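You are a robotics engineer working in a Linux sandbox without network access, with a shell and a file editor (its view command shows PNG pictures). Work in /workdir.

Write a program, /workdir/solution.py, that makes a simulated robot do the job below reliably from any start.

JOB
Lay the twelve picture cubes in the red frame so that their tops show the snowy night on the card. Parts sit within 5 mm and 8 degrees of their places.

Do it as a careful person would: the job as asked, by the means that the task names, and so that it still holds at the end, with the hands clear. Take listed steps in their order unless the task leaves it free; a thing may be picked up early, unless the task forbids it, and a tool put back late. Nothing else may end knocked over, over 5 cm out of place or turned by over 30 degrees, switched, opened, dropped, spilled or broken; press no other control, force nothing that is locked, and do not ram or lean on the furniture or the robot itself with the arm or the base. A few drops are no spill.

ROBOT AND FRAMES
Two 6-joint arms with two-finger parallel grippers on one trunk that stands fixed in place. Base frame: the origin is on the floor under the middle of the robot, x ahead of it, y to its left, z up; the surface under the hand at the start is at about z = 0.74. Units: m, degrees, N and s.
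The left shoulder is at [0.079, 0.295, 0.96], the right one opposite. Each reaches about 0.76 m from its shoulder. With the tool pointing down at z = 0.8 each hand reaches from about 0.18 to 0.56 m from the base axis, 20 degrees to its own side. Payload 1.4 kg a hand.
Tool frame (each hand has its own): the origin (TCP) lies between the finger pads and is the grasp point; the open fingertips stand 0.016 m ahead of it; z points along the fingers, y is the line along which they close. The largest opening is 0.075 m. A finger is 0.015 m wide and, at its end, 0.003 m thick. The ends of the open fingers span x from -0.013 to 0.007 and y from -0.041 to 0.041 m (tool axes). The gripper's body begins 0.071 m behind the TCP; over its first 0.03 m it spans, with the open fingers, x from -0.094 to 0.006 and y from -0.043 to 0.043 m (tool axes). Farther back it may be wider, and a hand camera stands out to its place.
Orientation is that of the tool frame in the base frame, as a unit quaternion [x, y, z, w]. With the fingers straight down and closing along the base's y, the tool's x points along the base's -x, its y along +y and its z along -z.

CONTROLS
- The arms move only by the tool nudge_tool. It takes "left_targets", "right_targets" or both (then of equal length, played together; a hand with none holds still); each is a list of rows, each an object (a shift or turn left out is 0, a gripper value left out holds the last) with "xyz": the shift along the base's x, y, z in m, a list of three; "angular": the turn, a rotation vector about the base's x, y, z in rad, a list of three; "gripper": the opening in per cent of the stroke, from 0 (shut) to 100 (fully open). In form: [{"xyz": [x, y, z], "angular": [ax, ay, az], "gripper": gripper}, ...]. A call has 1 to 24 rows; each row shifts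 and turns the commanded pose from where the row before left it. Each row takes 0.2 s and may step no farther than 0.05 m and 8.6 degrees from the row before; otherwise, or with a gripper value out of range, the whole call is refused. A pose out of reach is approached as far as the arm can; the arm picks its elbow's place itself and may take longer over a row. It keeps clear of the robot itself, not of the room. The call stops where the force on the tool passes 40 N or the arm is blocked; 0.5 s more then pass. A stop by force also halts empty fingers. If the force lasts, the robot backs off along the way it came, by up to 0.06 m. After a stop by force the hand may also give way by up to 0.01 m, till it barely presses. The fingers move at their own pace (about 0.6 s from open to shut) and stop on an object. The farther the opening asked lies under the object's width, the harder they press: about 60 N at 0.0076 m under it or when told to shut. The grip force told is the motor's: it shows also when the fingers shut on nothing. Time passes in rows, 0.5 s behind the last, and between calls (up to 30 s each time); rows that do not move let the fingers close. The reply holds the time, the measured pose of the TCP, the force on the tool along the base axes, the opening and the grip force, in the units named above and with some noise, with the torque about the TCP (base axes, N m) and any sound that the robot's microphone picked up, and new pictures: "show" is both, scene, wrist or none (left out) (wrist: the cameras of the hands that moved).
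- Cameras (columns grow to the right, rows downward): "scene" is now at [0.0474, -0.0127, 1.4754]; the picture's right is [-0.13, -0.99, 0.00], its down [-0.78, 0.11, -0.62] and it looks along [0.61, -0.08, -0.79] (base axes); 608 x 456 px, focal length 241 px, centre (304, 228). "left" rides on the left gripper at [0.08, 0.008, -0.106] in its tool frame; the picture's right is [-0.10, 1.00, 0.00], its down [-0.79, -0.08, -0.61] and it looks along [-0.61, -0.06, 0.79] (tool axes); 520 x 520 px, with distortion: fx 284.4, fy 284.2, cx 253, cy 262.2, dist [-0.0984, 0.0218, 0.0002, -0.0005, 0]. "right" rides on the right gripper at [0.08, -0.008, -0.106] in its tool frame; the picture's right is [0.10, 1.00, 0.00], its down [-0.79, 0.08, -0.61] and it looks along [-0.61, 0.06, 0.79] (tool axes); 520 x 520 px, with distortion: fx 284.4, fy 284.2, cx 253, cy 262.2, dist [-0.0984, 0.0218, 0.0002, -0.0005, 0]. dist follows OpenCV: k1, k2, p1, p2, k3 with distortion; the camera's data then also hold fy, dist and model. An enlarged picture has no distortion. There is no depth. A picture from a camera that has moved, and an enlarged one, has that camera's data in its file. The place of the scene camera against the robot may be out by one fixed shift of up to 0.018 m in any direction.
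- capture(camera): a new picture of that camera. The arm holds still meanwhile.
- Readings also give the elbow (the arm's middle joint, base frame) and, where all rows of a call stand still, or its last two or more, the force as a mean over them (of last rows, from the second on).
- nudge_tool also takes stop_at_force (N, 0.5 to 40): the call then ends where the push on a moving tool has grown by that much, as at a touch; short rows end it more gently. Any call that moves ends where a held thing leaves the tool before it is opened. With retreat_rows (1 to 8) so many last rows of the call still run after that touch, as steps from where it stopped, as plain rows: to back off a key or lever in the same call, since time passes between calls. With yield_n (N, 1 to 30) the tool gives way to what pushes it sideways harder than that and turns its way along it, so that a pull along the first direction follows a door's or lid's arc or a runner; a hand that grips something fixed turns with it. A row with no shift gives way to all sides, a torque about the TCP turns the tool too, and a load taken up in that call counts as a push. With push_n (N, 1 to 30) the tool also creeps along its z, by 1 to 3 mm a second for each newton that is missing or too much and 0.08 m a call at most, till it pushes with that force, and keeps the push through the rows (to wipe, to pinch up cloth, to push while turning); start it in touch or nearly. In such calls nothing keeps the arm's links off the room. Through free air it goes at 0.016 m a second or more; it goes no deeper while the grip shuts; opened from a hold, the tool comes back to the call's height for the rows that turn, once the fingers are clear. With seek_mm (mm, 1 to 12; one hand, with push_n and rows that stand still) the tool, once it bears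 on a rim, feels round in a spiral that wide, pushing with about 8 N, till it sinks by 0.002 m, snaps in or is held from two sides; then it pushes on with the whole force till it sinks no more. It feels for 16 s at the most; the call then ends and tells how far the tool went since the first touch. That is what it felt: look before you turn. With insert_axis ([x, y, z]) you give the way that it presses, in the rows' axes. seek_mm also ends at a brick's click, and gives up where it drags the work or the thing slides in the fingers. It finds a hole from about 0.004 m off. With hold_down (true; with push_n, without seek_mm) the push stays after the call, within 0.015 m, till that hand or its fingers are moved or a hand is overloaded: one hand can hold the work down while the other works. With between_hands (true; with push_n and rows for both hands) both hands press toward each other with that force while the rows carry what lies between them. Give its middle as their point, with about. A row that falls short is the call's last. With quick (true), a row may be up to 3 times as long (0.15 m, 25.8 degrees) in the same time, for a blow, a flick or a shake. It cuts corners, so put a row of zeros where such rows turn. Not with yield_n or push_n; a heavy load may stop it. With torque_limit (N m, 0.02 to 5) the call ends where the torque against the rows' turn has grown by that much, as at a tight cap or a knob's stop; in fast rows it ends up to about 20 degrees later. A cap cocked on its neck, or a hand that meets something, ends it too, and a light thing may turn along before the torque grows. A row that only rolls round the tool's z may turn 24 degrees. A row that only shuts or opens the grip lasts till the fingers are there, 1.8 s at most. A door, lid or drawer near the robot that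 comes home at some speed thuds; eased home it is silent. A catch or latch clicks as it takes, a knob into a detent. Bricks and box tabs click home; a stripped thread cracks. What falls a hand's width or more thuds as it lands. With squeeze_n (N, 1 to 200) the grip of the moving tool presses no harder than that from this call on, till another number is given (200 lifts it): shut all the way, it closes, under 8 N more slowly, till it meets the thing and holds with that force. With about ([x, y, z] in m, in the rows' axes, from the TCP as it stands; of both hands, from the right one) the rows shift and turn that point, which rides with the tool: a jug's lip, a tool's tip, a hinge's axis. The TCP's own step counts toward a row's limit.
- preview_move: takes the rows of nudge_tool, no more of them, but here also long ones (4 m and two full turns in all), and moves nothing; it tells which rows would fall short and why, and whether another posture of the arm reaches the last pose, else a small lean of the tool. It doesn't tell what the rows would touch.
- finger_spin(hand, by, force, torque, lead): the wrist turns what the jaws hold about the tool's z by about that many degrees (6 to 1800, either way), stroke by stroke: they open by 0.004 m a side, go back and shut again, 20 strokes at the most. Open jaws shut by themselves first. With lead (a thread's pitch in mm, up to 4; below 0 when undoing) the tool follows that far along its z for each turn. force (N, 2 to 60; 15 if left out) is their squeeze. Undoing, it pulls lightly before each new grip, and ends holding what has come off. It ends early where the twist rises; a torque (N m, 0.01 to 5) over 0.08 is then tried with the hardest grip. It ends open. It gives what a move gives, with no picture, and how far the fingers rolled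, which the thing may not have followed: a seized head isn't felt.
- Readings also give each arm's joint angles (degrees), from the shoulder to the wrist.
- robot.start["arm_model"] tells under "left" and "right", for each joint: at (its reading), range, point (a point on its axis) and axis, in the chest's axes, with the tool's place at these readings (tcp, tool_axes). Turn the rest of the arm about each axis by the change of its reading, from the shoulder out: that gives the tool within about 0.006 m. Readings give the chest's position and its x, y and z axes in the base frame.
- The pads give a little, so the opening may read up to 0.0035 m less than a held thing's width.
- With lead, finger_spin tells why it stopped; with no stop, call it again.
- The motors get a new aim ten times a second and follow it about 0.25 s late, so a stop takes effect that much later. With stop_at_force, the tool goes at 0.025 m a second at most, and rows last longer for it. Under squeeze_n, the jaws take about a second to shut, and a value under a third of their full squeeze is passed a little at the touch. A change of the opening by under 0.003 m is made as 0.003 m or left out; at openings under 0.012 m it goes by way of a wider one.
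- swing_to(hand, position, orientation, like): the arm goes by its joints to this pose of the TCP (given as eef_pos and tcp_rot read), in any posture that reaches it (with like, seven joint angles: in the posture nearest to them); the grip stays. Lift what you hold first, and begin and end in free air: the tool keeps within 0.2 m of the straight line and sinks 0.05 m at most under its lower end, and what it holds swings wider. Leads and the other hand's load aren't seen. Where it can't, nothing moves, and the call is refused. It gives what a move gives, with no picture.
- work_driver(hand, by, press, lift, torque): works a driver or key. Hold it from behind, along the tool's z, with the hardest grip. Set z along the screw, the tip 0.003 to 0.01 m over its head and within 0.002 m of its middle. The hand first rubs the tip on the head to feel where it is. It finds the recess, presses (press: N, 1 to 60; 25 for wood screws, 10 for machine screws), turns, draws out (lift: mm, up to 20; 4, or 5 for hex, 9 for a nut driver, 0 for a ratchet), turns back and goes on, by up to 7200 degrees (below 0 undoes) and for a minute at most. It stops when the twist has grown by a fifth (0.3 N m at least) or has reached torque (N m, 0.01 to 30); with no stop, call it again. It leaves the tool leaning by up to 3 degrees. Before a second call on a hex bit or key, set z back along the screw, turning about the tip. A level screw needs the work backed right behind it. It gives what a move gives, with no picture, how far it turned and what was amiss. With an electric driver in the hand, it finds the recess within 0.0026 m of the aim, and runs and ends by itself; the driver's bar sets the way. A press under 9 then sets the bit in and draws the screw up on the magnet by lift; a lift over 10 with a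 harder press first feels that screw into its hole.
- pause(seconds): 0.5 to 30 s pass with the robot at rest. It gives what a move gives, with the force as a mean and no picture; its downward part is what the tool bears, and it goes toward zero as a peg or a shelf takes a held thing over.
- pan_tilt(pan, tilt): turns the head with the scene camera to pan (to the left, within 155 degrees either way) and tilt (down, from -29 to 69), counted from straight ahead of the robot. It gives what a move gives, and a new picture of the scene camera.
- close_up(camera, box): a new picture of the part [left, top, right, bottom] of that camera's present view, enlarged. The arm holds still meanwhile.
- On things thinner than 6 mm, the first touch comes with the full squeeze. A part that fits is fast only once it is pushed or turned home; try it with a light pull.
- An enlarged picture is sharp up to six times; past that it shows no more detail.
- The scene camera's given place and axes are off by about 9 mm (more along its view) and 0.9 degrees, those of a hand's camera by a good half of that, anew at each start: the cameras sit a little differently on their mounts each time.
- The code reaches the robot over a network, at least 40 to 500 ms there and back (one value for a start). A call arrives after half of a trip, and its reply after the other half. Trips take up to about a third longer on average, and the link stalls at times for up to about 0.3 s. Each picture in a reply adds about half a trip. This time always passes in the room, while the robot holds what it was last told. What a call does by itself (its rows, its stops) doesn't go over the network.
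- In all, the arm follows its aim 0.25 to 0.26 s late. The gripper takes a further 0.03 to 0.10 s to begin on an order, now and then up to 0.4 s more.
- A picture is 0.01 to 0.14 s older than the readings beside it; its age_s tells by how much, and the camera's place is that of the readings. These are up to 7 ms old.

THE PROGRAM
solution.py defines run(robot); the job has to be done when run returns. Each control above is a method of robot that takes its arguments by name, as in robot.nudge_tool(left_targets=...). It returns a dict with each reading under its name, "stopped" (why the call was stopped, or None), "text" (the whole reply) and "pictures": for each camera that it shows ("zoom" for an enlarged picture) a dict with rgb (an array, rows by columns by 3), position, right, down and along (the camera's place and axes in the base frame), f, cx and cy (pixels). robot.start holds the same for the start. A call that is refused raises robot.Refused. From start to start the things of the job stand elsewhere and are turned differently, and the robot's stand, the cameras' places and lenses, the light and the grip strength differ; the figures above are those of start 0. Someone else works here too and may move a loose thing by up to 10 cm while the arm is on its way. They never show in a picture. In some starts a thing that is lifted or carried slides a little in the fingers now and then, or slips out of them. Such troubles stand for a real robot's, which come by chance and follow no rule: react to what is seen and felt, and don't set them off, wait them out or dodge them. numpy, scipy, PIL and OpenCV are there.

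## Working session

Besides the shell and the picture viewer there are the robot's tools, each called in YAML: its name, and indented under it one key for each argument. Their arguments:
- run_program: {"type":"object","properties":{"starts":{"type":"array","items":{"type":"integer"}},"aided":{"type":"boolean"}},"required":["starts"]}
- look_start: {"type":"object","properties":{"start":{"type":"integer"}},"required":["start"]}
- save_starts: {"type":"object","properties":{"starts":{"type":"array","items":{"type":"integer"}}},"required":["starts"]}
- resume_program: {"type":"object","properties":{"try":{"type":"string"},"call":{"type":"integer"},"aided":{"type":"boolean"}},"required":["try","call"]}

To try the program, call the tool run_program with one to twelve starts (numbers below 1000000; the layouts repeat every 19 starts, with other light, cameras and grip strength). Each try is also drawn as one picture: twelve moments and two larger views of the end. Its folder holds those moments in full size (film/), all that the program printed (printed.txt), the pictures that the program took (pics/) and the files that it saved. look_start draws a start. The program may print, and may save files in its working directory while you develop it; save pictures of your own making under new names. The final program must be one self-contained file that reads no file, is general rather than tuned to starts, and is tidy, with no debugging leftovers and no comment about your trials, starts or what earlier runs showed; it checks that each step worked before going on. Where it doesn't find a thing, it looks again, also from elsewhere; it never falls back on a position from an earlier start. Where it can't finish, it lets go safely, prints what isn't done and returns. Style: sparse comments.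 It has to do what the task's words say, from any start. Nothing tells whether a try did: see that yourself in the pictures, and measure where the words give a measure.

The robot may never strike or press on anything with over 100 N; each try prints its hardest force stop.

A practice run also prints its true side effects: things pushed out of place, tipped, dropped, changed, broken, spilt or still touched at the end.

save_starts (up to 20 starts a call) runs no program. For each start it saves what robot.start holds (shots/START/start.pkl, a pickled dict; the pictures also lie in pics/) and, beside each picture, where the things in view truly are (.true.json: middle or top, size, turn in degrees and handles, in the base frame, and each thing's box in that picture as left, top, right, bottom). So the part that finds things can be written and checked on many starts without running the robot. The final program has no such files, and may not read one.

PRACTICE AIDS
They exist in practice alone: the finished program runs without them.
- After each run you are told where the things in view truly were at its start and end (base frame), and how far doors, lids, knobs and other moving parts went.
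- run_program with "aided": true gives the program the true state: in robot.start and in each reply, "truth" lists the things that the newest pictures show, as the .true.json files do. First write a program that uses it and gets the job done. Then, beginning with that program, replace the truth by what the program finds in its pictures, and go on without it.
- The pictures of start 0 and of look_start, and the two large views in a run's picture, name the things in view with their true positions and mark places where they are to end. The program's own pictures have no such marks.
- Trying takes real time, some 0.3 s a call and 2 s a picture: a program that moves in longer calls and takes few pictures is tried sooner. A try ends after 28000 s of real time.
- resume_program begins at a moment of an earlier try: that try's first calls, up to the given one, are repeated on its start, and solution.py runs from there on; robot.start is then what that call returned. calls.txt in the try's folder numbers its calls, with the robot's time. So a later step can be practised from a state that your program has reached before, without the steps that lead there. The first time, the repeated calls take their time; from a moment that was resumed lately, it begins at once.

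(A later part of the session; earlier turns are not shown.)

```bash
cd /workdir && cat src/b_vision.py
```

```text
# ---------------------------------------------------------------- pictures

class View:
    """A picture with its camera's model; T is the camera's pose in the base frame."""

    def __init__(self, picture, T=None, balance=1.0):
        self.rgb = picture["rgb"].astype(np.float32) * np.float32(balance)
        self.f = np.array([picture["f"], picture.get("fy", picture["f"])])
        self.c = np.array([picture["cx"], picture["cy"]]) - 0.5
        self.dist = picture.get("dist", np.zeros(5))
        self.size = np.array(self.rgb.shape[1::-1])
        self.T = camera_pose(picture) if T is None else T
        self.free = np.ones(self.rgb.shape[:2], np.uint8)

    @property
    def eye(self):
        return self.T[:3, 3]

    def project(self, P):
        C = (P - self.eye) @ self.T[:3, :3]
        z = np.maximum(C[..., 2], 1e-3)
        x, y = C[..., 0] / z, C[..., 1] / z
        k1, k2, p1, p2, k3 = self.dist
        r = np.minimum(x * x + y * y, 3.0)
        g = 1 + r * (k1 + r * (k2 + r * k3))
        return self.c + self.f * np.stack([x * g + 2 * p1 * x * y + p2 * (r + 2 * x * x),
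                                           y * g + 2 * p2 * x * y + p1 * (r + 2 * y * y)], -1)

    def ray(self, uv):
        K = np.array([[self.f[0], 0, self.c[0]], [0, self.f[1], self.c[1]], [0, 0, 1]])
        xy = cv2.undistortPoints(np.reshape(uv, (-1, 1, 2)).astype(float), K, np.array(self.dist, float))
        return unit(np.c_[xy[:, 0], np.ones(len(xy))]) @ self.T[:3, :3].T

    def contains(self, uv, margin=0):
        at = np.clip(uv, 0, self.size - 1).astype(int)
        return ((uv >= margin) & (uv <= self.size - 1 - margin)).all(-1) & (self.free[at[..., 1], at[..., 0]] > 0)

    def sample(self, uv, image=None):
        uv = np.clip(uv, -9999, 9999).astype(np.float32)
        return cv2.remap(self.rgb if image is None else image, uv[..., 0], uv[..., 1], cv2.INTER_LINEAR)

    def px_per_m(self, p):
        return self.f[0] / max((p - self.eye) @ self.T[:3, 2], 0.02)

    def top_view(self, xs, ys, z):
        return self.sample(self.project(grid(xs, ys, [z]).reshape(len(xs), len(ys), 3)))


def camera_pose(picture):
    R = np.c_[picture["right"], picture["down"], picture["along"]]
    return pose(Rotation.from_matrix(R).as_matrix(), picture["position"])


def stitch(pictures, f=1200.0):
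    """One picture out of enlarged parts of the same view."""
    corners = np.array([[(-p["cx"] / p["f"], -p["cy"] / p["f"]),
                         ((p["rgb"].shape[1] - p["cx"]) / p["f"], (p["rgb"].shape[0] - p["cy"]) / p["f"])]
                        for p in pictures]) * f
    low, high = corners[:, 0].min(0) + 2, corners[:, 1].max(0) - 2
    w, h = (high - low).astype(int)
    rgb = np.zeros((h, w, 3), np.uint8)
    for p in pictures:
        s = f / p["f"]
        A = np.c_[np.eye(2) * s, -low - 0.5 - (np.array([p["cx"], p["cy"]]) - 0.5) * s]
        cv2.warpAffine(p["rgb"], A, (w, h), dst=rgb, borderMode=cv2.BORDER_TRANSPARENT)
    return dict(pictures[0], rgb=rgb, f=f, fy=f, cx=-low[0], cy=-low[1])


def blur(image, sigma):
    return cv2.GaussianBlur(image, (0, 0), sigma)


def redness(c):
    return (c[..., 0] - np.maximum(c[..., 1], c[..., 2])) / (c.sum(-1) + 20)


def chroma(c):
    return np.stack([c[..., 0] - c[..., 1], (c[..., 0] + c[..., 1] - 2 * c[..., 2]) / 1.7], -1)


def likeness(seen, printed):
    """Near 1 where shade or glare could make the printed colour look like the seen one."""
    a, b = chroma(seen), chroma(printed)
    gain = np.clip((a * b).sum(-1) / ((b * b).sum(-1) + 1), 0.35, 1.15)
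    dark = np.maximum(0.5 * printed.mean(-1) - seen.mean(-1), 0)
    return np.exp(-0.5 * ((norm(a - gain[..., None] * b) / (16 + 0.12 * norm(b))) ** 2 + (dark / 20) ** 2))


def table_colour(view, centre, radius=0.22):
    steps = span(radius, 0.005)
    c = view.top_view(centre[0] + steps, centre[1] + steps, TABLE).reshape(-1, 3)
    c = c[(c.min(1) > 70) & (c.max(1) < 253) & (c.min(1) > 0.68 * c.max(1))]
    return np.median(c, 0)


# ---------------------------------------------------------------- fitting models to edges

class Edges:
    """Points on a model's edges: place, direction, the way to their inner side, colours on both sides."""

    def __init__(self, P, along, inward, inner=np.nan, outer=np.nan, rim=False):
        n = len(P)
        self.rows = np.hstack([np.broadcast_to(a, (n, 3)) for a in (P, along, inward, inner, outer)]
                              + [np.full((n, 1), float(rim))])


def join(parts):
    return np.vstack([e.rows for e in parts] + [np.zeros((0, 16))])


def place_edges(T, rows):
    out = rows.copy()
    out[:, :3] = apply(T, rows[:, :3])
    out[:, 3:9] = (rows[:, 3:9].reshape(-1, 3) @ T[:3, :3].T).reshape(-1, 6)
    return out


def match_edges(view, rows, reach, cubes):
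    """Looks across each edge point for its edge in the picture: pixel, normal, weight."""
    P = rows[:, :3]
    uv = view.project(P)
    along = unit(view.project(P + MM * rows[:, 3:6]) - uv)
    normal = np.c_[along[:, 1], -along[:, 0]]
    normal *= np.where(((view.project(P + MM * rows[:, 6:9]) - uv) * normal).sum(1) > 0, -1, 1)[:, None]
    s = span(reach + 2.5, 0.5)
    line = uv[:, None] + s[:, None] * normal[:, None]
    profile = sum(view.sample(line + k * along[:, None]) for k in (-1, 0, 1)) / 3
    slope = norm(profile[:, 2:] - profile[:, :-2])
    before, here, after = slope[:, 3:-5], slope[:, 4:-4], slope[:, 5:-3]
    inner, outer = profile[:, 1:-9], profile[:, 9:-1]
    score = here / (here + 12) * (here >= before) * (here >= after) * (here > 4)
    for seen, printed in ((inner, rows[:, None, 9:12]), (outer, rows[:, None, 12:15])):
        known = ~np.isnan(printed[:, 0, 0])
        score[known] *= likeness(seen[known], printed[known])
    score[known] *= (unit(inner[known] - outer[known]) * unit(rows[known, None, 9:12] - printed[known])).sum(-1) > 0.6
    rim = rows[:, 15] > 0
    score[rim] *= (redness(inner[rim]) > 0.2) & (redness(outer[rim]) < 0.18) & (outer[rim][..., 0] > 75)
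    j = np.argmax(score * np.exp(-0.5 * (s[5:-5] / reach) ** 2), 1)
    i = np.arange(len(j))
    a, b, c = before[i, j], here[i, j], after[i, j]
    at = s[j + 5] + 0.25 * np.clip((a - c) / np.minimum(a - 2 * b + c, -1e-6), -1, 1)
    visible = view.contains(uv, 4) & ~hidden(view.eye, P, cubes)
    weight = np.where(visible & (score[i, j] > 0.12), score[i, j], 0)
    return uv + at[:, None] * normal, normal, weight, visible


def pose_jacobian(view, P, normal, origin):
    """How the pixel's distance along the normal changes with a shift and a turn about the origin."""
    uv = view.project(P)
    g = np.stack([((view.project(P + 1e-5 * e) - uv) * normal).sum(1) for e in np.eye(3)], 1) / 1e-5
    return np.c_[g, np.cross(P - origin, g)]


def spread(shift, turn, axes=np.eye(3)):
    """Information matrix of a pose that is known to within these shifts (mm) and turns (degrees)."""
    A = np.kron(np.eye(2), axes)
    return A @ np.diag(np.r_[np.ones(3) * shift * MM, np.ones(3) * turn * DEG] ** -2.0) @ A.T


class Fit:
    def __init__(self, T, support, info, riders=()):
        self.T, self.support, self.info, self.riders = T, support, info, riders


def fit_model(view, model, T, prior, reaches, cubes=(), centre=None, riders=()):
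    """Moves a model until its edges lie on the picture's.

    Riders are (pose in the model, edges, information): cubes that lie on it and may be a little off.
    """
    centre = T if centre is None else centre
    poses = [r[0] for r in riders]
    n = 6 + 3 * len(riders)
    flat = [0, 1, 5]
    support, info = 0.0, np.zeros((6, 6))
    for reach in reaches:
        local = [model(apply(inv(T), view.eye))] + [r[1](apply(inv(T @ X), view.eye)) for r, X in zip(riders, poses)]
        owner = np.concatenate([np.full(len(rows), k) for k, rows in enumerate(local)])

        def placed():
            return np.vstack([place_edges(T @ X, rows) for X, rows in zip([np.eye(4)] + poses, local)])

        if not len(owner):
            break
        uv, normal, weight, visible = match_edges(view, placed(), reach, list(cubes) + [T @ X for X in poses])
        for scale in (0.6 * reach, 0.35 * reach, 0.2 * reach):
            P = placed()[:, :3]
            r = ((view.project(P) - uv) * normal).sum(1)
            J = np.zeros((len(P), n))
            J[:, :6] = pose_jacobian(view, P, normal, T[:3, 3])
            H, b = np.zeros((n, n)), np.zeros(n)
            H[:6, :6], b[:6] = prior, prior @ offset(centre, T)
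            for k, X in enumerate(poses):
                mine, cols = owner == k + 1, slice(6 + 3 * k, 9 + 3 * k)
                g = J[mine, :3] @ T[:3, :3]
                J[mine, cols] = np.c_[g, np.cross(apply(inv(T), P[mine]) - X[:3, 3], g)][:, flat]
                H[cols, cols] = riders[k][2][np.ix_(flat, flat)]
                b[cols] = H[cols, cols] @ offset(riders[k][0], X)[flat]
            w = 0.35 * weight / (1 + (r / max(scale, 0.5)) ** 2) ** 2
            H += J.T @ (w[:, None] * J)
            step = -np.linalg.solve(H, b + J.T @ (w * r))
            T = moved(T, step[:3], step[3:6])
            poses = [moved(X, (d[0], d[1], 0), d[2] * EZ) for X, d in zip(poses, step[6:].reshape(-1, 3))]
        support = ((weight > 0) & (np.abs(r) < 1.2)).sum() / max(visible.sum(), 20)
        info = np.linalg.inv(np.linalg.inv(H)[:6, :6]) - prior
    if len(owner): log('draw', uv=view.project(placed()[visible, :3]), good=((weight > 0) & (np.abs(r) < 1.2))[visible])  #dev
    return Fit(T, support, info, poses)


# ---------------------------------------------------------------- the frame

def frame_edges(eye):
    """The outline of the frame's red walls as seen from the eye."""
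    parts = []
    for axis in (0, 1):
        for sign in (-1, 1):
            out, along = sign * np.eye(3)[axis], np.eye(3)[1 - axis]
            far = eye @ out
            if far < INNER[axis]:
                inside = INNER[axis], FLOOR + 0.3 * MM
            elif far - INNER[axis] < eye[2] - RIM + CHAMFER:
                inside = INNER[axis], RIM - CHAMFER
            else:
                inside = INNER[axis] + CHAMFER, RIM
            outside = OUTER[axis], FLOOR if far > OUTER[axis] else RIM
            for (d, z), length, way in ((outside, OUTER[1 - axis] - 2 * MM, -out),
                                        (inside, INNER[1 - axis] - 5 * MM, out)):
                t = np.linspace(-length, length, 45)[:, None]
                parts.append(Edges(d * out + z * EZ + t * along, along, way + 0.01 * EZ, rim=True))
    return join(parts)


def search_frame(view, centre, radius, yaws, allowed=None):
    """Coarse pose of the frame: where a ring of its size covers the most red."""
    step, n = 0.003, 48
    xs, ys = (c + span(r + n * step, step) for c, r in zip(centre, np.ones(2) * radius))
    red = (redness(view.top_view(xs, ys, TABLE + RIM - 4 * MM)) > 0.22).astype(np.float32)
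    if allowed is not None:
        red *= allowed(grid(xs, ys, [TABLE + RIM])).reshape(red.shape)
    cells = grid(span(n * step, step), span(n * step, step), [0])
    best = (-1.0, None)
    for yaw in yaws:
        d = (np.abs(cells @ spin(2, yaw))[:, :2] - (OUTER + INNER) / 2).max(1)
        ring = np.abs(d) < 7 * MM
        kernel = (ring - 0.5 * ((np.abs(d) > 16 * MM) & (np.abs(d) < 26 * MM))) / ring.sum()
        score = cv2.matchTemplate(red, kernel.reshape(2 * n + 1, -1).astype(np.float32), cv2.TM_CCORR)
        i, j = np.unravel_index(score.argmax(), score.shape)
        if score[i, j] > best[0]:
            best = (score[i, j], flat_poses([xs[i + n], ys[j + n], yaw], TABLE))
    return best


def label_marks(view, F):
    """How much white print lies on the frame's near (-y) and far (+y) wall."""
    out = []
    for sign in (-1, 1):
        ys = sign * np.linspace(INNER[1] + 4 * MM, OUTER[1] - 2 * MM, 7)
        P = apply(F, grid(span(0.05, 0.5 * MM), ys, [RIM]))
        c = view.sample(view.project(P)[None])[0]
        out.append(float(np.mean((redness(c) < 0.15) & (c.min(1) > 100))))
    return out


# ---------------------------------------------------------------- the card

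def find_card(view):
    """The corners (top left, then clockwise) of the gold-bordered picture on the card."""
    c = blur(view.rgb, 0.8)
    s = c.sum(-1) + 30
    night = ((c[..., 2] - np.maximum(c[..., 0], c[..., 1])) / s > 0.13).astype(np.uint8)
    gold = (np.minimum(c[..., 0], 1.15 * c[..., 1]) - c[..., 2]) / s
    n, labels, stats, _ = cv2.connectedComponentsWithStats(cv2.morphologyEx(night, cv2.MORPH_CLOSE, np.ones((7, 7))))
    if n < 2:
        return None
    sky = labels == 1 + stats[1:, cv2.CC_STAT_AREA].argmax()
    n, labels, stats, _ = cv2.connectedComponentsWithStats((gold > 0.17).astype(np.uint8))
    near = np.setdiff1d(labels[cv2.dilate(sky.astype(np.uint8), np.ones((9, 9))) > 0], [0])
    if not len(near):
        return None
    border = near[np.argmax(stats[near, cv2.CC_STAT_WIDTH] * stats[near, cv2.CC_STAT_HEIGHT])]
    hull = cv2.convexHull(np.argwhere(labels == border)[:, ::-1].astype(np.float32))[:, 0]
    quad = np.array([hull[np.argmax(hull @ d)] for d in ((-1, -1), (1, -1), (1, 1), (-1, 1))], float)
    for reach in (7, 3):
        lines = []
        for a, b in zip(quad, np.roll(quad, -1, 0)):
            if norm(b - a) < 80:
                return None
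            out = unit(np.array([b[1] - a[1], a[0] - b[0]]))
            base = a + np.linspace(0.04, 0.96, 80)[:, None] * (b - a)
            steps = span(reach, 0.25)
            blue = view.sample(base[:, None] + steps[:, None] * out, c[..., 2] - c[..., 0] * 0.5)
            rise = (blue[:, 4:] - blue[:, :-4]) * (view.sample(base[:, None] + (steps[2:-2] - 2)[:, None] * out, gold) > 0.1)
            points = (base + steps[2:-2][rise.argmax(1)][:, None] * out)[rise.max(1) > 6]
            if len(points) < 40:
                return None
            vx, vy, x, y = cv2.fitLine(points.astype(np.float32), cv2.DIST_WELSCH, 0.7, 0.01, 0.01)[:, 0]
            lines.append(np.cross([x, y, 1], [x + vx, y + vy, 1]).astype(float))
        meets = np.cross(np.roll(lines, 1, 0), lines)
        quad = meets[:, :2] / meets[:, 2:]
    return quad


def card_pose(view, quad):
    """Pose of the card's picture: x to its right, y up it, z out of it."""
    corners = np.c_[np.array([(-1, 1), (1, 1), (1, -1), (-1, -1)]) * CARD_PICTURE / 2, np.zeros(4)]
    K = np.array([[view.f[0], 0, view.c[0]], [0, view.f[1], view.c[1]], [0, 0, 1]])
    _, turn, shift = cv2.solvePnP(corners, quad, K, None, flags=cv2.SOLVEPNP_IPPE)
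    turn, shift = cv2.solvePnPRefineLM(corners, quad, K, None, turn, shift)
    return view.T @ pose(rot(turn[:, 0]), shift[:, 0])


class Tiles:
    """The card's picture cut into its twelve squares, numbered row by row from the top left."""

    def __init__(self, view, quad):
        size = np.array([COLS, ROWS]) * TILE_PX
        H = cv2.getPerspectiveTransform(quad.astype(np.float32),
                                        (np.array([(0, 0), (1, 0), (1, 1), (0, 1)]) * size - 0.5).astype(np.float32))
        picture = cv2.warpPerspective(view.rgb, H, tuple(size), flags=cv2.INTER_CUBIC).clip(0, 255)
        self.images = []
        for r, c in grid(range(ROWS), range(COLS)):
            inside = picture[r * TILE_PX + 2:(r + 1) * TILE_PX - 2, c * TILE_PX + 2:(c + 1) * TILE_PX - 2]
            self.images.append(cv2.copyMakeBorder(inside, 2, 2, 2, 2, cv2.BORDER_REPLICATE))
        self.edges = [self.print_edges(image) for image in self.images]
        turned = [traits(np.rot90(image, k).copy()) for image in self.images for k in range(4)]
        self.traits = [np.reshape(rows, (len(self.images), 4, -1)) for rows in zip(*turned)]

    @staticmethod
    def print_edges(image):
        soft = blur(image, 0.8)
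        gx, gy = (cv2.Sobel(soft, cv2.CV_32F, *d) / 8 for d in ((1, 0), (0, 1)))
        angle = 0.5 * np.arctan2(2 * (gx * gy).sum(-1), (gx * gx - gy * gy).sum(-1))
        n = np.stack([np.cos(angle), np.sin(angle)], -1).astype(np.float32)
        slope = norm(gx * n[..., :1] + gy * n[..., 1:])
        uv = grid(range(TILE_PX), range(TILE_PX))[:, ::-1].reshape(TILE_PX, TILE_PX, 2).astype(np.float32)

        def beside(source, d):
            return cv2.remap(source, uv + d * n, None, cv2.INTER_LINEAR, borderMode=cv2.BORDER_REPLICATE)

        a, c = beside(slope, -1), beside(slope, 1)
        peak = (slope > 16) & (slope >= a) & (slope >= c) & (np.abs(uv - TILE_PX / 2 + 0.5).max(-1) < TILE_PX / 2 - 3)
        at = uv + n * 0.5 * np.clip((a - c) / np.minimum(a - 2 * slope + c, -1e-6), -1, 1)[..., None]
        _, pick = np.unique((uv[peak] // 3) @ (1, TILE_PX), return_index=True)
        xy = ((at[peak][pick] + 0.5) / TILE_PX - 0.5) * (EDGE, -EDGE)
        out = np.c_[n[peak][pick] * (1, -1), np.zeros(len(pick))]
        return Edges(np.c_[xy, np.full(len(xy), HALF)], np.cross(EZ, out), -out,
                     beside(image, -2)[peak][pick], beside(image, 2)[peak][pick])

    def model(self, tile, top_only=False):
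        """The edges of the cube that carries this tile on its z face."""
        def edges(eye):
            if tile is None or (eye[2] - HALF) / norm(eye - HALF * EZ) < 0.3:
                return join([] if top_only else cube_outline(eye))
            return join([self.edges[tile]] + cube_outline(eye, self.images[tile], top_only))
        return edges

    def scores(self, face):
        """How well a face's picture agrees with each tile in each of its four turns (1 at best)."""
        score = 1.0
        for a, b, noise in zip(traits(face), self.traits, (2, 4)):
            score = score * np.maximum(b @ a, 0) / np.sqrt((a @ a + noise ** 2 * a.size) * (b * b).sum(-1))
        return score

    def search(self, view, T, tile, radius, yaws):
        """Slides and turns a cube's pose in the plane of its z face to where the picture is most like the tile."""
        step = EDGE / SMALL_PX
        margin = round(radius / step)
        pattern = detail(cv2.resize(self.images[tile], (SMALL_PX, SMALL_PX), interpolation=cv2.INTER_AREA))[1:-1, 1:-1]
        found = []
        for yaw in yaws:
            X = T @ pose(spin(2, yaw))
            image = detail(face_image(view, X, SMALL_PX + 2 * margin, step))[1:-1, 1:-1]
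            _, score, _, (i, j) = cv2.minMaxLoc(cv2.matchTemplate(image, pattern, cv2.TM_CCOEFF_NORMED))
            found.append((score, X @ pose(p=((i - margin) * step, (margin - j) * step, 0))))
        return max(found, key=lambda f: f[0])[1]


def detail(image):
    """A picture's hues, and its brightness without the slow changes that glare and shade bring."""
    image = blur(image, 0.7)
    light = image.mean(-1)
    return np.dstack([chroma(image), 1.5 * (light - blur(light, 4))]).astype(np.float32)


def traits(face):
    """A face's pattern and its hues."""
    small = detail(cv2.resize(face, (SMALL_PX, SMALL_PX), interpolation=cv2.INTER_AREA))[1:-1, 1:-1]
    return (small - small.mean((0, 1))).ravel(), small[..., :2].ravel()


# ---------------------------------------------------------------- cubes

CUBE_EDGES = [(sa * np.eye(3)[a], sb * np.eye(3)[b], np.eye(3)[3 - a - b])
              for a, b in ((2, 0), (2, 1), (0, 1)) for sa in (-1, 1) for sb in (-1, 1)]
CORNERS = box_corners([HALF] * 3)
MATCH = 0.54
EDGE_ENDS = np.array([[np.argmin(norm(CORNERS - HALF * (a + b + s * t))) for s in (-1, 1)] for a, b, t in CUBE_EDGES])
EDGE_FACES = np.array([(a, b) for a, b, _ in CUBE_EDGES])


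def cube_outline(eye, image=None, top_only=False):
    parts = []
    for a, b, along in CUBE_EDGES:
        fa, fb = ((eye @ n - HALF) / norm(eye) for n in (a, b))
        printed = image is not None and a[2] > 0
        if max(fa, fb) <= 0 or (top_only and not printed) or 0 < min(fa, fb) < 0.07:
            continue
        P = (HALF - 0.3 * MM) * (a + b) + np.linspace(-0.9, 0.9, 16)[:, None] * HALF * along
        colour = np.nan
        if printed:
            px = ((P[:, :2] * (1, -1) / EDGE + 0.5) * TILE_PX).astype(int).clip(2, TILE_PX - 3)
            colour = image[px[:, 1], px[:, 0]]
        parts.append(Edges(P, along, -b if printed or fa > fb else -a, colour))
    return parts


def face_image(view, T, size=TILE_PX, step=EDGE / TILE_PX):
    t = (np.arange(size) - (size - 1) / 2) * step
    P = grid(-t, t, [HALF])[:, [1, 0, 2]]
    return view.sample(view.project(apply(T, P)).reshape(size, size, 2))


def facing(view, T):
    return unit(view.eye - apply(T, HALF * EZ)) @ T[:3, 2]


def outline_scores(view, poses, tolerance=1.5 * MM):
    """For each cube pose, how much of its outline the picture shows (0 to 1)."""
    uv = view.project(apply(poses, CORNERS))
    low = np.clip(uv.min((0, 1)) - 12, 0, view.size - 20).astype(int)
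    high = np.clip(uv.max((0, 1)) + 12, low + 20, view.size).astype(int)
    zoom = min(1.0, 1.2 / (tolerance * view.px_per_m(poses[:, :3, 3].mean(0))))
    part = cv2.resize(view.rgb[low[1]:high[1], low[0]:high[0]], None, fx=zoom, fy=zoom, interpolation=cv2.INTER_AREA)
    uv = ((uv - low + 0.5) * zoom).astype(np.float32)
    gx, gy = (cv2.Sobel(blur(part, 0.7), cv2.CV_32F, *d) / 8 for d in ((1, 0), (0, 1)))
    slopes = np.array([norm(gx * math.cos(a) + gy * math.sin(a)) for a in np.arange(12) * math.pi / 12])
    maps = np.maximum(slopes - 2 * np.roll(slopes, 6, 0), 0)
    maps = np.pad(maps / (maps + 6), ((0, 0), (1, 1), (1, 1)))
    eye = apply(inv(poses), view.eye)
    seen = (np.einsum("efk,nk->nef", EDGE_FACES, eye) > HALF).any(2)
    a, d = uv[:, EDGE_ENDS[:, 0]], uv[:, EDGE_ENDS[:, 1]] - uv[:, EDGE_ENDS[:, 0]]
    way = np.round(np.arctan2(d[..., 1], d[..., 0]) * 12 / math.pi + 6).astype(int) % 12
    total = 0
    for t in np.linspace(0.1, 0.9, 7):
        p = (a + t * d + 1).astype(int)
        total = total + maps[way, p[..., 1].clip(0, maps.shape[1] - 1), p[..., 0].clip(0, maps.shape[2] - 1)]
    weight = seen * np.sqrt(norm(d))
    return (total * weight).sum(1) / (7 * weight.sum(1))


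def peaks(poses, scores, count, apart=0.012, turned=20 * DEG):
    """The best poses that differ from one another."""
    out, scores = [], scores.copy()
    while len(out) < count and scores.max() > 0:
        k = scores.argmax()
        out.append((scores[k], poses[k]))
        close = np.flatnonzero(norm(poses[:, :3, 3] - poses[k, :3, 3]) < apart)
        alike = np.abs(poses[k, :3, :3].T @ poses[close, :3, :3]).max(1).min(1) > math.cos(turned)
        scores[close[alike]] = 0
    return out


class Sighting:
    """A cube in a picture. If its tile is known, the pose's z face carries it, with y up the picture."""

    def __init__(self, T, tile, match, support, info):
        self.T, self.tile, self.match, self.support, self.info = T, tile, match, support, info

    @property
    def merit(self):
        return self.support + (self.match if self.tile is not None else 0)


def fit_cube(view, tiles, T, tile, prior, cubes=(), centre=None, reach=3 * MM):
    px = max(2.5, reach * view.px_per_m(T[:3, 3]))
    centre = None if centre is None else named_like(centre, T)
    fit = fit_model(view, tiles.model(tile), T, prior, (px, max(2, 0.6 * px), 2), cubes, centre)
    match = 0.0
    if tile is not None and facing(view, fit.T) > 0.12:
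        match = tiles.scores(face_image(view, fit.T))[tile, 0]
    return Sighting(fit.T, tile, match, fit.support, fit.info)


def locate_cube(view, tiles, guess, tile, prior, radius, turn, cubes=()):
    """Finds a known cube that may have slid by the radius and turned about the upright."""
    best = fit_cube(view, tiles, guess, tile, prior, cubes)
    if best.support < 0.8:
        shifts = grid(span(radius, 0.002), span(radius, 0.002), span(turn, 4 * DEG))
        poses = pose(spin(2, shifts[:, 2]) @ guess[:3, :3], guess[:3, 3] + shifts * (1, 1, 0))
        starts = [T for _, T in peaks(poses, outline_scores(view, poses), 4, 0.005, 7 * DEG)]
        if tile is not None and guess[2, 2] > 0.9:
            starts.append(tiles.search(view, guess, tile, radius, span(turn, 4 * DEG)))
        best = max([best] + [fit_cube(view, tiles, T, tile, prior, cubes) for T in starts], key=lambda s: s.merit)
    return best


def read_cube(view, tiles, T, prior, cubes=(), centre=None, reach=3 * MM):
    """Fits a cube near the pose, and finds the card's tile on it if a face in view has one."""
    best = fit_cube(view, tiles, T, None, prior, cubes, centre, reach)
    guesses = []
    for R in FACES:
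        X = best.T @ pose(R)
        if facing(view, X) > 0.15:
            scores = tiles.scores(face_image(view, X))
            guesses += [(scores[t, k], t, X @ pose(spin(2, k * math.pi / 2))) for t, k in np.argwhere(scores > 0.25)]
    for _, tile, X in sorted(guesses, key=lambda g: -g[0])[:3]:
        tried = fit_cube(view, tiles, X, int(tile), prior, cubes, T if centre is None else centre)
        if tried.match > max(MATCH, best.match):
            best = tried
    return best


# ---------------------------------------------------------------- the table

def table_parts(view, colour):
    """The table's outline in the picture, and a mask of what lies on it."""
    c = blur(view.rgb, 1.0)
    shade = c.sum(-1) / colour.sum()
    d = chroma(c / (shade[..., None] + 0.01) - colour) / colour.sum()
    slope = norm(cv2.morphologyEx(c, cv2.MORPH_GRADIENT, np.ones((3, 3))))
    bare = (norm(d) < 0.028) & (shade > 0.5) & (shade < 1.3) & (slope < 14)
    _, labels, stats, _ = cv2.connectedComponentsWithStats(cv2.morphologyEx(bare.astype(np.uint8), cv2.MORPH_OPEN,
                                                                            np.ones((5, 5))))
    bare = (labels == 1 + stats[1:, cv2.CC_STAT_AREA].argmax()).astype(np.uint8)
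    outline = cv2.convexHull(cv2.findNonZero(bare))
    return outline[:, 0], cv2.fillConvexPoly(np.zeros_like(bare), outline, 1) & (1 - bare)


def paint(mask, view, P, value, grow=0):
    hull = cv2.convexHull(view.project(P).round().clip(-9999, 9999).astype(np.int32))
    cv2.fillConvexPoly(mask, hull, value)
    if grow:
        cv2.polylines(mask, [hull], True, value, 2 * grow)


def on_plane(view, uv, z):
    rays = view.ray(uv)
    return view.eye + rays * ((z - view.eye[2]) / rays[:, 2:])


def flat_candidates(view, clutter, z):
    """Likely poses of cubes that lie flat, their middles at height z, within the masked parts."""
    inside = cv2.distanceTransform(clutter, cv2.DIST_L2, 3)
    xs, ys = np.arange(0.15, 0.86, 0.0025), np.arange(-0.75, 0.75, 0.0025)
    P = grid(xs, ys, [z]).reshape(len(xs), len(ys), 3)
    depth = view.sample(view.project(P), inside) * ((P - view.eye) @ view.T[:3, 2]) / view.f[0]
    n, labels = cv2.connectedComponents((depth > 0.012).astype(np.uint8))
    out = []
    for k in range(1, n):
        spots = P[labels == k][:4000, :2]
        yaws = np.arange(0, 90, 6) * DEG
        poses = flat_poses(np.c_[np.repeat(spots, len(yaws), 0), np.tile(yaws, len(spots))], z)
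        out += peaks(poses, outline_scores(view, poses), min(3 + len(spots) // 60, 24))
    return sorted(out, key=lambda c: -c[0])
```

```bash
cd /workdir && cat src/c_arm.py && cat src/z_dev.py
```

```text
# ---------------------------------------------------------------- the arms

LOW = np.radians([-148, -88, 2, -88, 2, -118])
HIGH = np.radians([173, 118, 175, 88, 178, 118])
UPPER_ARM, FOREARM, STRAIGHT = 0.264, math.hypot(0.06, 0.245), math.atan2(0.06, 0.245)
PARK = np.radians([-8, -25, 85, 65, 90, 0])
STROKE = 0.075
# Tool frame: the middle of a finger's end, and per height along a finger its back edge and its thickness.
TIP = np.array([-0.0005, 0, 0.016])
FINGER = np.array([(16, -6, 3), (8, -12, 4.5), (0, -18, 5.5), (-10, -27, 7), (-20, -35, 10), (-30, -44, 14),
                   (-42, -65, 21), (-53, -96, 28), (-70, -96, 28)]) * MM


def links(side, q):
    q = np.moveaxis(np.asarray(q, float), -1, 0)
    steps = [pose(spin(2, -side * q[0]), (0.06, 0.3 * side, 0.96)), pose(spin(1, q[1]), (0.02, 0, 0)),
             pose(spin(1, q[2]), (0, 0, UPPER_ARM)), pose(spin(1, q[3]), (-0.06, 0, 0.245)),
             pose(spin(0, -side * q[4]), (0, 0, 0.074)), pose(spin(1, q[5])),
             pose(spin(0, side * math.pi / 2), (0.044, -side * 0.1663, 0))]
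    return list(itertools.accumulate(steps, np.matmul))


def tool_pose(side, q):
    return links(side, q)[-1]


def joints(side, T):
    """Joint angles for tool poses; an arm that would be too short is given straight."""
    W = apply(T, (-0.044, 0, -0.1663)) - (0.06, 0.3 * side, 0.96)
    heading = np.arctan2(W[..., 1], W[..., 0])
    R = spin(2, -heading) @ T[..., :3, :3]
    pitch = np.arctan2(R[..., 0, 2], R[..., 2, 2]) % (2 * math.pi)
    swing = np.arccos(np.clip(-side * R[..., 1, 2], -1, 1))
    u = np.hypot(W[..., 0], W[..., 1]) - 0.02 - 0.074 * np.sin(pitch)
    v = W[..., 2] - 0.074 * np.cos(pitch)
    bend = np.arccos(np.clip((u * u + v * v - UPPER_ARM ** 2 - FOREARM ** 2) / (2 * UPPER_ARM * FOREARM), -1, 1))
    shoulder = np.arctan2(u, v) - np.arctan2(FOREARM * np.sin(bend), UPPER_ARM + FOREARM * np.cos(bend))
    x = (spin(0, side * swing) @ spin(1, -pitch) @ R)[..., 0]
    return np.stack([-side * heading, shoulder, bend + STRAIGHT, pitch - shoulder - bend - STRAIGHT, swing,
                     np.arctan2(-x[..., 2], x[..., 0])], -1)


def attitude(yaw, pitch):
    """The tool pointing down, turned by yaw, then pitched so that its camera comes down."""
    return spin(2, yaw) @ np.diag([-1.0, 1, -1]) @ spin(1, -np.asarray(pitch))


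def finger_points(opening):
    """Points on the fingers, by finger and height."""
    return np.array([[grid(np.linspace(back, 0.006, 3), sign * (opening / 2 + np.array([0, thick])), [z])
                      for z, back, thick in FINGER] for sign in (-1, 1)])


def hand_balls(side, opening):
    """Balls (x, y, z, radius) that cover the hand, in the tool frame."""
    fingers = finger_points(opening).reshape(-1, 3)
    body = [(x, y, -80, 17) for x in (-80, -45, -9) for y in (-28, 0, 28)]
    rest = [(-44, 0, -118, 32), (-44, 0, -166, 58), (88, 8 * side, -117, 20), (55, 4 * side, -127, 14),
            (20, 0, -132, 14)]
    return np.vstack([np.c_[fingers, np.zeros(len(fingers))], np.array(body + rest) * MM])


class Arm:
    """One arm. Poses are true ones: the joints' offsets and their friction are allowed for in here."""

    def __init__(self, robot, name):
        self.robot, self.name, self.side = robot, name, 1 if name == "left" else -1
        self.bias = np.zeros(6)
        self.lag = np.radians([0.25, 0.8, 0.65, 0.5, 0.45, 0.4])
        self.sag, self.way = np.zeros(6), np.zeros(6)
        self.balance = 1.0
        self.held = None
        self.take(robot.start)
        self.aim = self.read_pose
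        self.mount = inv(self.read_pose) @ camera_pose(self.picture)

    def take(self, reply):
        self.read_pose = pose(Rotation.from_quat(reply[self.name + "_tcp_rot"]).as_matrix(), reply[self.name + "_eef_pos"])
        self.read = joints(self.side, self.read_pose)
        self.opening = reply[self.name + "_opening"]
        self.picture = reply.get("pictures", {}).get(self.name)

    @property
    def q(self):
        return self.read + self.bias

    @property
    def T(self):
        return tool_pose(self.side, self.q)

    def room(self, q):
        """How far postures are from the joints' limits and from a straight elbow."""
        read = q - self.bias
        bend = np.minimum(q, read)[..., 2] - STRAIGHT
        return np.minimum(np.minimum(read - LOW, HIGH - read).min(-1), 0.5 * (bend - 10 * DEG))

    def view(self):
        if self.picture is None:
            self.picture = self.robot.capture(camera=self.name)["pictures"][self.name]
        view = View(self.picture, self.T @ self.mount, self.balance)
        parts = [finger[k:k + 2].reshape(-1, 3) for finger in finger_points(self.opening) for k in range(len(FINGER) - 1)]
        for part in parts + [grid((-0.094, 0.006), (-0.045, 0.045), (-0.062, -0.1))]:
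            paint(view.free, view, apply(self.T, part), 0, 3)
        return view

    def send(self, aims, look=False, opening=None):
        rows = []
        for a, b in zip([self.aim] + list(aims), aims):
            step = offset(a, b)
            count = int(max(norm(step[:3]) / 0.049, norm(step[3:]) / (8.5 * DEG))) + 1
            rows += [{"xyz": (step[:3] / count).tolist(), "angular": (step[3:] / count).tolist()} for _ in range(count)]
        if opening is not None:
            rows[0]["gripper"] = float(np.clip(100 * opening / STROKE, 0, 100))
        self.aim = aims[-1]
        for k in range(0, len(rows), 24):
            reply = self.robot.nudge_tool(**{self.name + "_targets": rows[k:k + 24]},
                                          **({"show": "wrist"} if look and k + 24 >= len(rows) else {}))
            self.take(reply)
            if reply["stopped"]:
                self.aim = self.read_pose
                raise Trouble(f"the {self.name} arm was stopped: {reply['stopped']}")

    def follow(self, path, look=False, opening=None):
        """Goes through postures. Each joint is aimed ahead by what its friction makes it trail."""
        before, lead = self.read, joints(self.side, self.aim) - self.read
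        old_lead, way, mark, aims = lead, self.way, self.q, []
        for q in path:
            going = np.abs(q - mark) > 0.05 * DEG
            way, mark = np.where(going, np.sign(q - mark), way), np.where(going, q, mark)
            lead = np.where(going, self.sag + way * self.lag, lead)
            aimed = np.clip(q - self.bias + lead, LOW + DEG, HIGH - DEG)
            aimed[2] = max(aimed[2], STRAIGHT + 6 * DEG)
            aims.append(tool_pose(self.side, aimed))
        self.send(aims + aims[-1:], look, opening)
        lead, gone = aimed - self.read, self.read - before
        slid = np.abs(gone) > 0.1 * DEG
        reversed_ = slid & (way * self.way < 0) & (np.abs(gone).max() < 12 * DEG)
        self.lag += 0.3 * reversed_ * (np.clip(way * (lead - old_lead) / 2, 0.1 * DEG, 1.5 * DEG) - self.lag)
        self.sag = np.where(slid, lead - way * self.lag, np.clip(self.sag, lead - self.lag, lead + self.lag))
        log('move', self.name, before=before, want=path[-1] - self.bias, read=self.read, aimed=aimed, way=way, old=old_lead, lag=self.lag.copy())  #dev
        self.way = way

    def line(self, T, step=0.015, look=False, opening=None):
        start = self.T
        d = offset(start, T)
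        count = int(max(norm(d[:3]) / step, norm(d[3:]) / (4 * DEG))) + 1
        path = joints(self.side, np.array([moved(start, d[:3] * t, d[3:] * t) for t in np.arange(1, count + 1) / count]))
        if self.room(path[-1]) < min(0, self.room(self.q)) - 2 * DEG:
            raise Trouble(f"out of the {self.name} arm's reach")
        self.follow(path, look, opening)

    def grip(self, opening, rows=3):
        self.send([self.aim] * rows, opening=opening)


def fingertips(view, opening):
    """Where the two fingers end, in the tool frame and in the picture. The view is in the tool frame."""
    tips = np.array([(0.005, sign * (opening / 2 + 0.0015), TIP[2]) for sign in (-1, 1)])
    found = []
    for tip in tips:
        uv = view.project(tip)
        up = unit(view.project(tip + MM * EZ) - uv)
        steps = span(0.018, 0.0001) * view.px_per_m(tip)
        at = uv + steps[:, None, None] * up + steps[:, None] * (-up[1], up[0])
        light = view.sample(at, view.rgb.max(-1))
        dark = light < (np.percentile(light[:60], 5) + np.median(light[-60:])) / 2
        _, labels, stats, _ = cv2.connectedComponentsWithStats(dark.astype(np.uint8))
        finger = labels == 1 + stats[1:, cv2.CC_STAT_AREA].argmax()
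        end = np.flatnonzero(finger.sum(1) > 12).max()
        found.append(at[end, round(np.flatnonzero(finger[end - 5]).mean())])
    return tips, np.array(found)


import pickle, time, traceback
LOG = []
REC = None
def log(*a, **k):
    n = len(REC.log) - 1 if REC else 0
    a = tuple(str(x) if isinstance(x, Exception) else x for x in a); LOG.append((n, a, k))
    if k: return
    def f(x):
        if isinstance(x, np.ndarray):
            if x.shape == (6,) and a[0] != 'calib': x = x / np.r_[[MM] * 3, [DEG] * 3]; return np.array2string(x, precision=1, suppress_small=True, max_line_width=300)
            return np.array2string(x, precision=4 if np.abs(x).max() < 0.7 else 1, suppress_small=True, max_line_width=300)
        return str(x)
    with open('dev.txt', 'a') as o: print(n, *map(f, a), file=o)
class Rec:
    def __init__(s, robot):
        s._r = robot; s.start = robot.start; s.Refused = robot.Refused; s.log = [('start', {}, s.strip(robot.start))]
    def strip(s, r):
        return {**r, 'pictures': {c: {k: v for k, v in p.items() if k != 'rgb'} for c, p in r.get('pictures', {}).items()}}
    def __getattr__(s, n):
        f = getattr(s._r, n)
        def g(**kw):
            r = f(**kw); s.log.append((n, kw, s.strip(r))); return r
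        return g
_run = run
def run(robot):
    global REC
    REC = Rec(robot)
    try: _run(REC)
    except Exception: print(traceback.format_exc()[-900:])
    finally:
        pickle.dump(REC.log, open('log.pkl', 'wb')); pickle.dump(LOG, open('dev.pkl', 'wb'))
        print('troubles:', [(n, str(a[1])[:60]) for n, a, k in LOG if a[0] == 'TROUBLE'], 'cpu', round(time.process_time()))
```

```bash
cd /workdir && cat src/d_plan.py
```

```text
# ---------------------------------------------------------------- planning

HOVER = 0.07
DEPTH = 0.011
MIDDLE = np.array([-0.003, 0, 0.011])
YAWS = np.arange(24) * 15 * DEG
AXES = np.vstack([np.eye(3), -np.eye(3)])
PLAY = 2 * INNER - EDGE * np.array([COLS, ROWS])
PLATE = pose(p=(-0.05, 0, 0.6)), np.array([0.2, 0.42, 0.31])


class Cube:
    """If the tile is known, the pose's z face carries it. Blank holds the faces known to carry none."""

    def __init__(self, T, tile):
        self.T, self.tile = T, tile
        self.seated = False
        self.blank = []


def cell(tile):
    row, col = divmod(tile, COLS)
    return pose(p=((col - (COLS - 1) / 2) * EDGE, ((ROWS - 1) / 2 - row) * EDGE, FLOOR + HALF))


class Table:
    """What stands where."""

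    def __init__(self, frame, card, outline):
        self.frame, self.card, self.outline = frame, card, outline
        self.cubes = []

    def move_frame(self, F):
        for cube in self.cubes:
            if cube.seated:
                cube.T = F @ inv(self.frame) @ cube.T
        self.frame = F

    def boxes(self, skip=None):
        wall, middle = (OUTER - INNER) / 2, (OUTER + INNER) / 2
        out = [(c.T, HALF) for c in self.cubes if c is not skip]
        for sign in (-1, 1):
            out.append((self.frame @ pose(p=(sign * middle[0], 0, RIM / 2)), (wall[0], OUTER[1], RIM / 2)))
            out.append((self.frame @ pose(p=(0, sign * middle[1], RIM / 2)), (OUTER[0], wall[1], RIM / 2)))
        return out

    def gap(self, P, radius, skip=None):
        """For each set of balls, the least distance to anything (0.06 at most)."""
        sides = min(self.outline[:, 1].min(), -0.5), max(self.outline[:, 1].max(), 0.5)
        d = np.minimum(np.minimum(P[..., 1] - sides[0], sides[1] - P[..., 1]) - 0.01, P[..., 2] - TABLE)
        near = P[..., 0] - radius < 0.22
        d[near] = np.minimum(d[near], box_distance(P[near], *PLATE))
        near = apply(inv(self.card), P)[..., 2] - radius < 0.07
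        d[near] = np.minimum(d[near], box_distance(P[near], self.card @ pose(p=CARD_MIDDLE), CARD_HALF) - 4 * MM)
        low = P[..., 2] - radius < TABLE + 0.13
        points, least = P[low], d[low]
        for T, half in self.boxes(skip):
            least = np.minimum(least, box_distance(points, T, half))
        d[low] = least
        return np.minimum((d - radius).min(-1), 0.06)

    def clearance(self, arm, q, opening, skip=None, held=None):
        frames = links(arm.side, q)
        balls = hand_balls(arm.side, opening)
        if held is not None:
            balls = np.vstack([balls, np.c_[apply(held, grid(*[span(HALF, HALF)] * 3)), np.zeros(27)]])
        limb = np.stack([frames[3][:, :3, 3] * t + frames[2][:, :3, 3] * (1 - t) for t in (0.25, 0.5, 0.75, 1)], 1)
        return self.gap(np.concatenate([apply(frames[-1], balls[:, :3]), limb], 1), np.r_[balls[:, 3], [0.05] * 4], skip)

    def effort(self, arm, tools, opening, skip):
        """How awkward each tool pose is, with the way down to it; infinite if it can't be had."""
        q = joints(arm.side, tools)
        room = np.minimum(arm.room(q), arm.room(joints(arm.side, raised(tools, HOVER))))
        cost = np.full(room.shape, np.inf)
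        ok = room > 4 * DEG
        gap = self.clearance(arm, q[ok], opening, skip)
        cost[ok] = np.where(gap > 3 * MM, 2.5 * np.maximum(1 - gap / 0.014, 0) ** 2, np.inf)
        return cost + 1.5 * np.maximum(1 - room / (18 * DEG), 0) ** 2 + 1.5 * (1 + tools[..., 2, 2])

    def route(self, arm, goal, opening, skip=None):
        """Postures on a free way to the goal; the arm tucks in as far as it has to."""
        t = np.linspace(0, 1, 161)[:, None]
        for tuck in (0, 0.04, 0.08, 0.14, 0.25, 0.5, 1):
            path = arm.q + (goal - arm.q) * (t if tuck < 0.1 else np.clip(2 * t - 0.5, 0, 1))
            path[:, 1:4] += tuck * np.minimum(1, 4 * np.minimum(t, 1 - t)) * (PARK - path)[:, 1:4]
            gap = self.clearance(arm, path, opening, skip, arm.held)
            if gap.min() >= min(0.018, gap[0] - 2 * MM, gap[-1] - 2 * MM):
                return in_rows(arm, path)
        raise Trouble(f"no free way for the {arm.name} arm")

    def free_spots(self, skip):
        spots = grid(np.arange(0.27, 0.56, 0.04), span(0.36, 0.04), [TABLE + HALF])
        gaps = self.gap(spots[:, None], np.zeros(1), skip)
        room = np.min([box_distance(spots, *box) for box in self.boxes(skip)], 0)
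        inside = [cv2.pointPolygonTest(self.outline.astype(np.float32), tuple(p[:2]), True) for p in spots]
        spots = spots[(gaps > 0.019) & (room > 0.055) & (np.array(inside) > 0.08)]
        return spots[far_apart(spots, 36)] if len(spots) else spots


def in_rows(arm, path):
    T = tool_pose(arm.side, path)
    turn = norm(rotvec(T[1:, :3, :3] @ np.swapaxes(T[:-1, :3, :3], 1, 2)))
    length = np.r_[0, np.cumsum(np.maximum(norm(np.diff(T[:, :3, 3], axis=0)) / 0.036, turn / (6.5 * DEG)) + 1e-9)]
    count = int(length[-1]) + 2
    at = np.linspace(0, length[-1], count + 1)[1:]
    at[-2] = max(at[-2], length[-1] - 0.4)
    return np.stack([np.interp(at, length, angles) for angles in path.T], -1)


def grip_poses(centre, yaw, pitch, shallow):
    """Tool poses that hold a flat cube by its middle, or by its top alone so as to reach in beside others."""
    R = attitude(yaw, pitch)
    if not shallow:
        return pose(R, centre - R @ MIDDLE)
    ahead, up = 0.005 * np.tan(pitch) - 0.002, HALF - DEPTH + 0.0055 * np.abs(np.sin(pitch))
    return pose(R, centre + np.stack([ahead * np.cos(yaw), ahead * np.sin(yaw), up], -1) - R @ TIP)


def turn_key(axis, pointer, steps):
    """Numbers a turn by the cube's axis that is nearest to one vector, and another one's angle about it."""
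    k = np.argmax(axis @ AXES.T, -1)
    angle = np.arctan2((pointer * AXES[(k + 1) % 3]).sum(-1), (pointer * AXES[(k + 2) % 3]).sum(-1))
    return k * steps + np.round(angle * steps / (2 * math.pi) + 0.01).astype(int) % steps


def hold_key(R_cube, R_tool):
    R = np.swapaxes(R_cube, -1, -2) @ R_tool
    return turn_key(R[..., 1], R[..., 2], 36)


class Step:
    """Take the cube with this grasp (the tool in the cube's frame) to the tool pose `to`, or else to its cell."""

    def __init__(self, cost, arm, cube, grasp, opening, to=None):
        self.cost, self.arm, self.cube, self.grasp, self.opening, self.to = cost, arm, cube, grasp, opening, to


class Planner:
    def __init__(self, table, arms, opening):
        self.table, self.arms, self.opening = table, arms, opening

    def picks(self, cube, shallow, twists=(0,)):
        """Grasps of the cube where it lies: the tool in the cube's frame, and the cost for each arm."""
        U = upright(cube.T)
        turn, pitch, twist = grid(YAWS[::6], np.arange(-40, 56, 5) * DEG, twists).T
        tools = U @ grip_poses(np.zeros(3), turn + twist, pitch, shallow)
        cost = np.array([self.table.effort(arm, tools, self.opening, cube) for arm in self.arms])
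        return inv(cube.T) @ tools, cost + 6 * np.abs(twist)

    def into_cell(self, cube, grasps):
        tools = self.table.frame @ raised(cell(cube.tile), DEPTH + 0.014) @ grasps
        return np.array([1.5 * self.table.effort(arm, tools, EDGE + 0.008, cube) for arm in self.arms])

    def direct(self, cube):
        if cube.tile is None or cube.T[2, 2] < 0.75:
            return None
        grasps, cost = self.picks(cube, True)
        cost = cost + self.into_cell(cube, grasps)
        a, g = np.unravel_index(cost.argmin(), cost.shape)
        return Step(cost[a, g], self.arms[a], cube, grasps[g], self.opening) if np.isfinite(cost[a, g]) else None

    def by_stages(self, cube, goal=None, twists=(0,)):
        """The first move of the cheapest series of moves over free spots of the table.

        It ends in the cube's cell, or with the cube lying in a way that `goal` likes.
        """
        spots = self.table.free_spots(cube)
        if not len(spots):
            return None
        spot, yaw, pitch = grid(range(len(spots)), YAWS, np.arange(-50, 61, 10) * DEG).T
        spot = spot.astype(int)
        # Beyond these pitches the hand would meet the table, so the cube is let go a little aslant.
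        taken = np.clip(pitch, -32 * DEG, 50 * DEG)
        tools = grip_poses(spots[spot], yaw, taken, False)
        tools[:, 2, 3] += HALF * (np.cos(pitch - taken) + np.abs(np.sin(pitch - taken)) - 1)
        effort = np.array([self.table.effort(arm, tools, self.opening, cube) for arm in self.arms])
        a, e = np.nonzero(np.isfinite(effort))
        lying = spin(2, yaw[e])[:, None] @ TURNS
        rests = spot[e, None] * 144 + turn_key(lying[..., 2, :], lying[..., 0, :], 24)
        holds = a[:, None] * 216 + hold_key(lying, attitude(yaw[e], pitch[e])[:, None])
        aslant = np.abs(pitch - taken)[e, None]
        far = 0.6 * norm(spots[spot[e]] - self.table.frame[:3, 3])[:, None]
        put, lift = 1.5 + effort[a, e, None] + 3 * aslant + far, np.where(aslant > 0, np.inf, effort[a, e, None])

        in_hand, at_rest = np.full(2 * 216, np.inf), np.full(len(spots) * 144, np.inf)
        if goal is None:
            grasps = grip_poses(np.zeros(3), *grid(YAWS[::6], np.arange(-30, 51, 10) * DEG).T, True)
            in_hand.reshape(2, -1)[:, hold_key(np.eye(3), grasps[:, :3, :3])] = self.into_cell(cube, grasps)
            np.minimum.at(at_rest, rests, np.where(lying[..., 2, 2] > 0.9, lift + in_hand[holds], np.inf))
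        else:
            at_rest[rests[goal(lying)]] = 0
        for _ in range(4):
            total = put + at_rest[rests]
            in_hand[:] = np.inf
            np.minimum.at(in_hand, holds, total)
            np.minimum.at(at_rest, rests, lift + in_hand[holds])

        grasps, cost = self.picks(cube, False, twists)
        keys = np.arange(2)[:, None] * 216 + hold_key(np.eye(3), grasps[:, :3, :3])
        cost = cost + in_hand[keys]
        k, g = np.unravel_index(cost.argmin(), cost.shape)
        if not np.isfinite(cost[k, g]):
            return None
        way = 0.6 * norm(spots[spot[e]] - cube.T[:3, 3])[:, None]
        best = np.where(holds == keys[k, g], total + way, np.inf).min(1).argmin()
        return Step(cost[k, g], self.arms[k], cube, grasps[g], self.opening, tools[e[best]])
```

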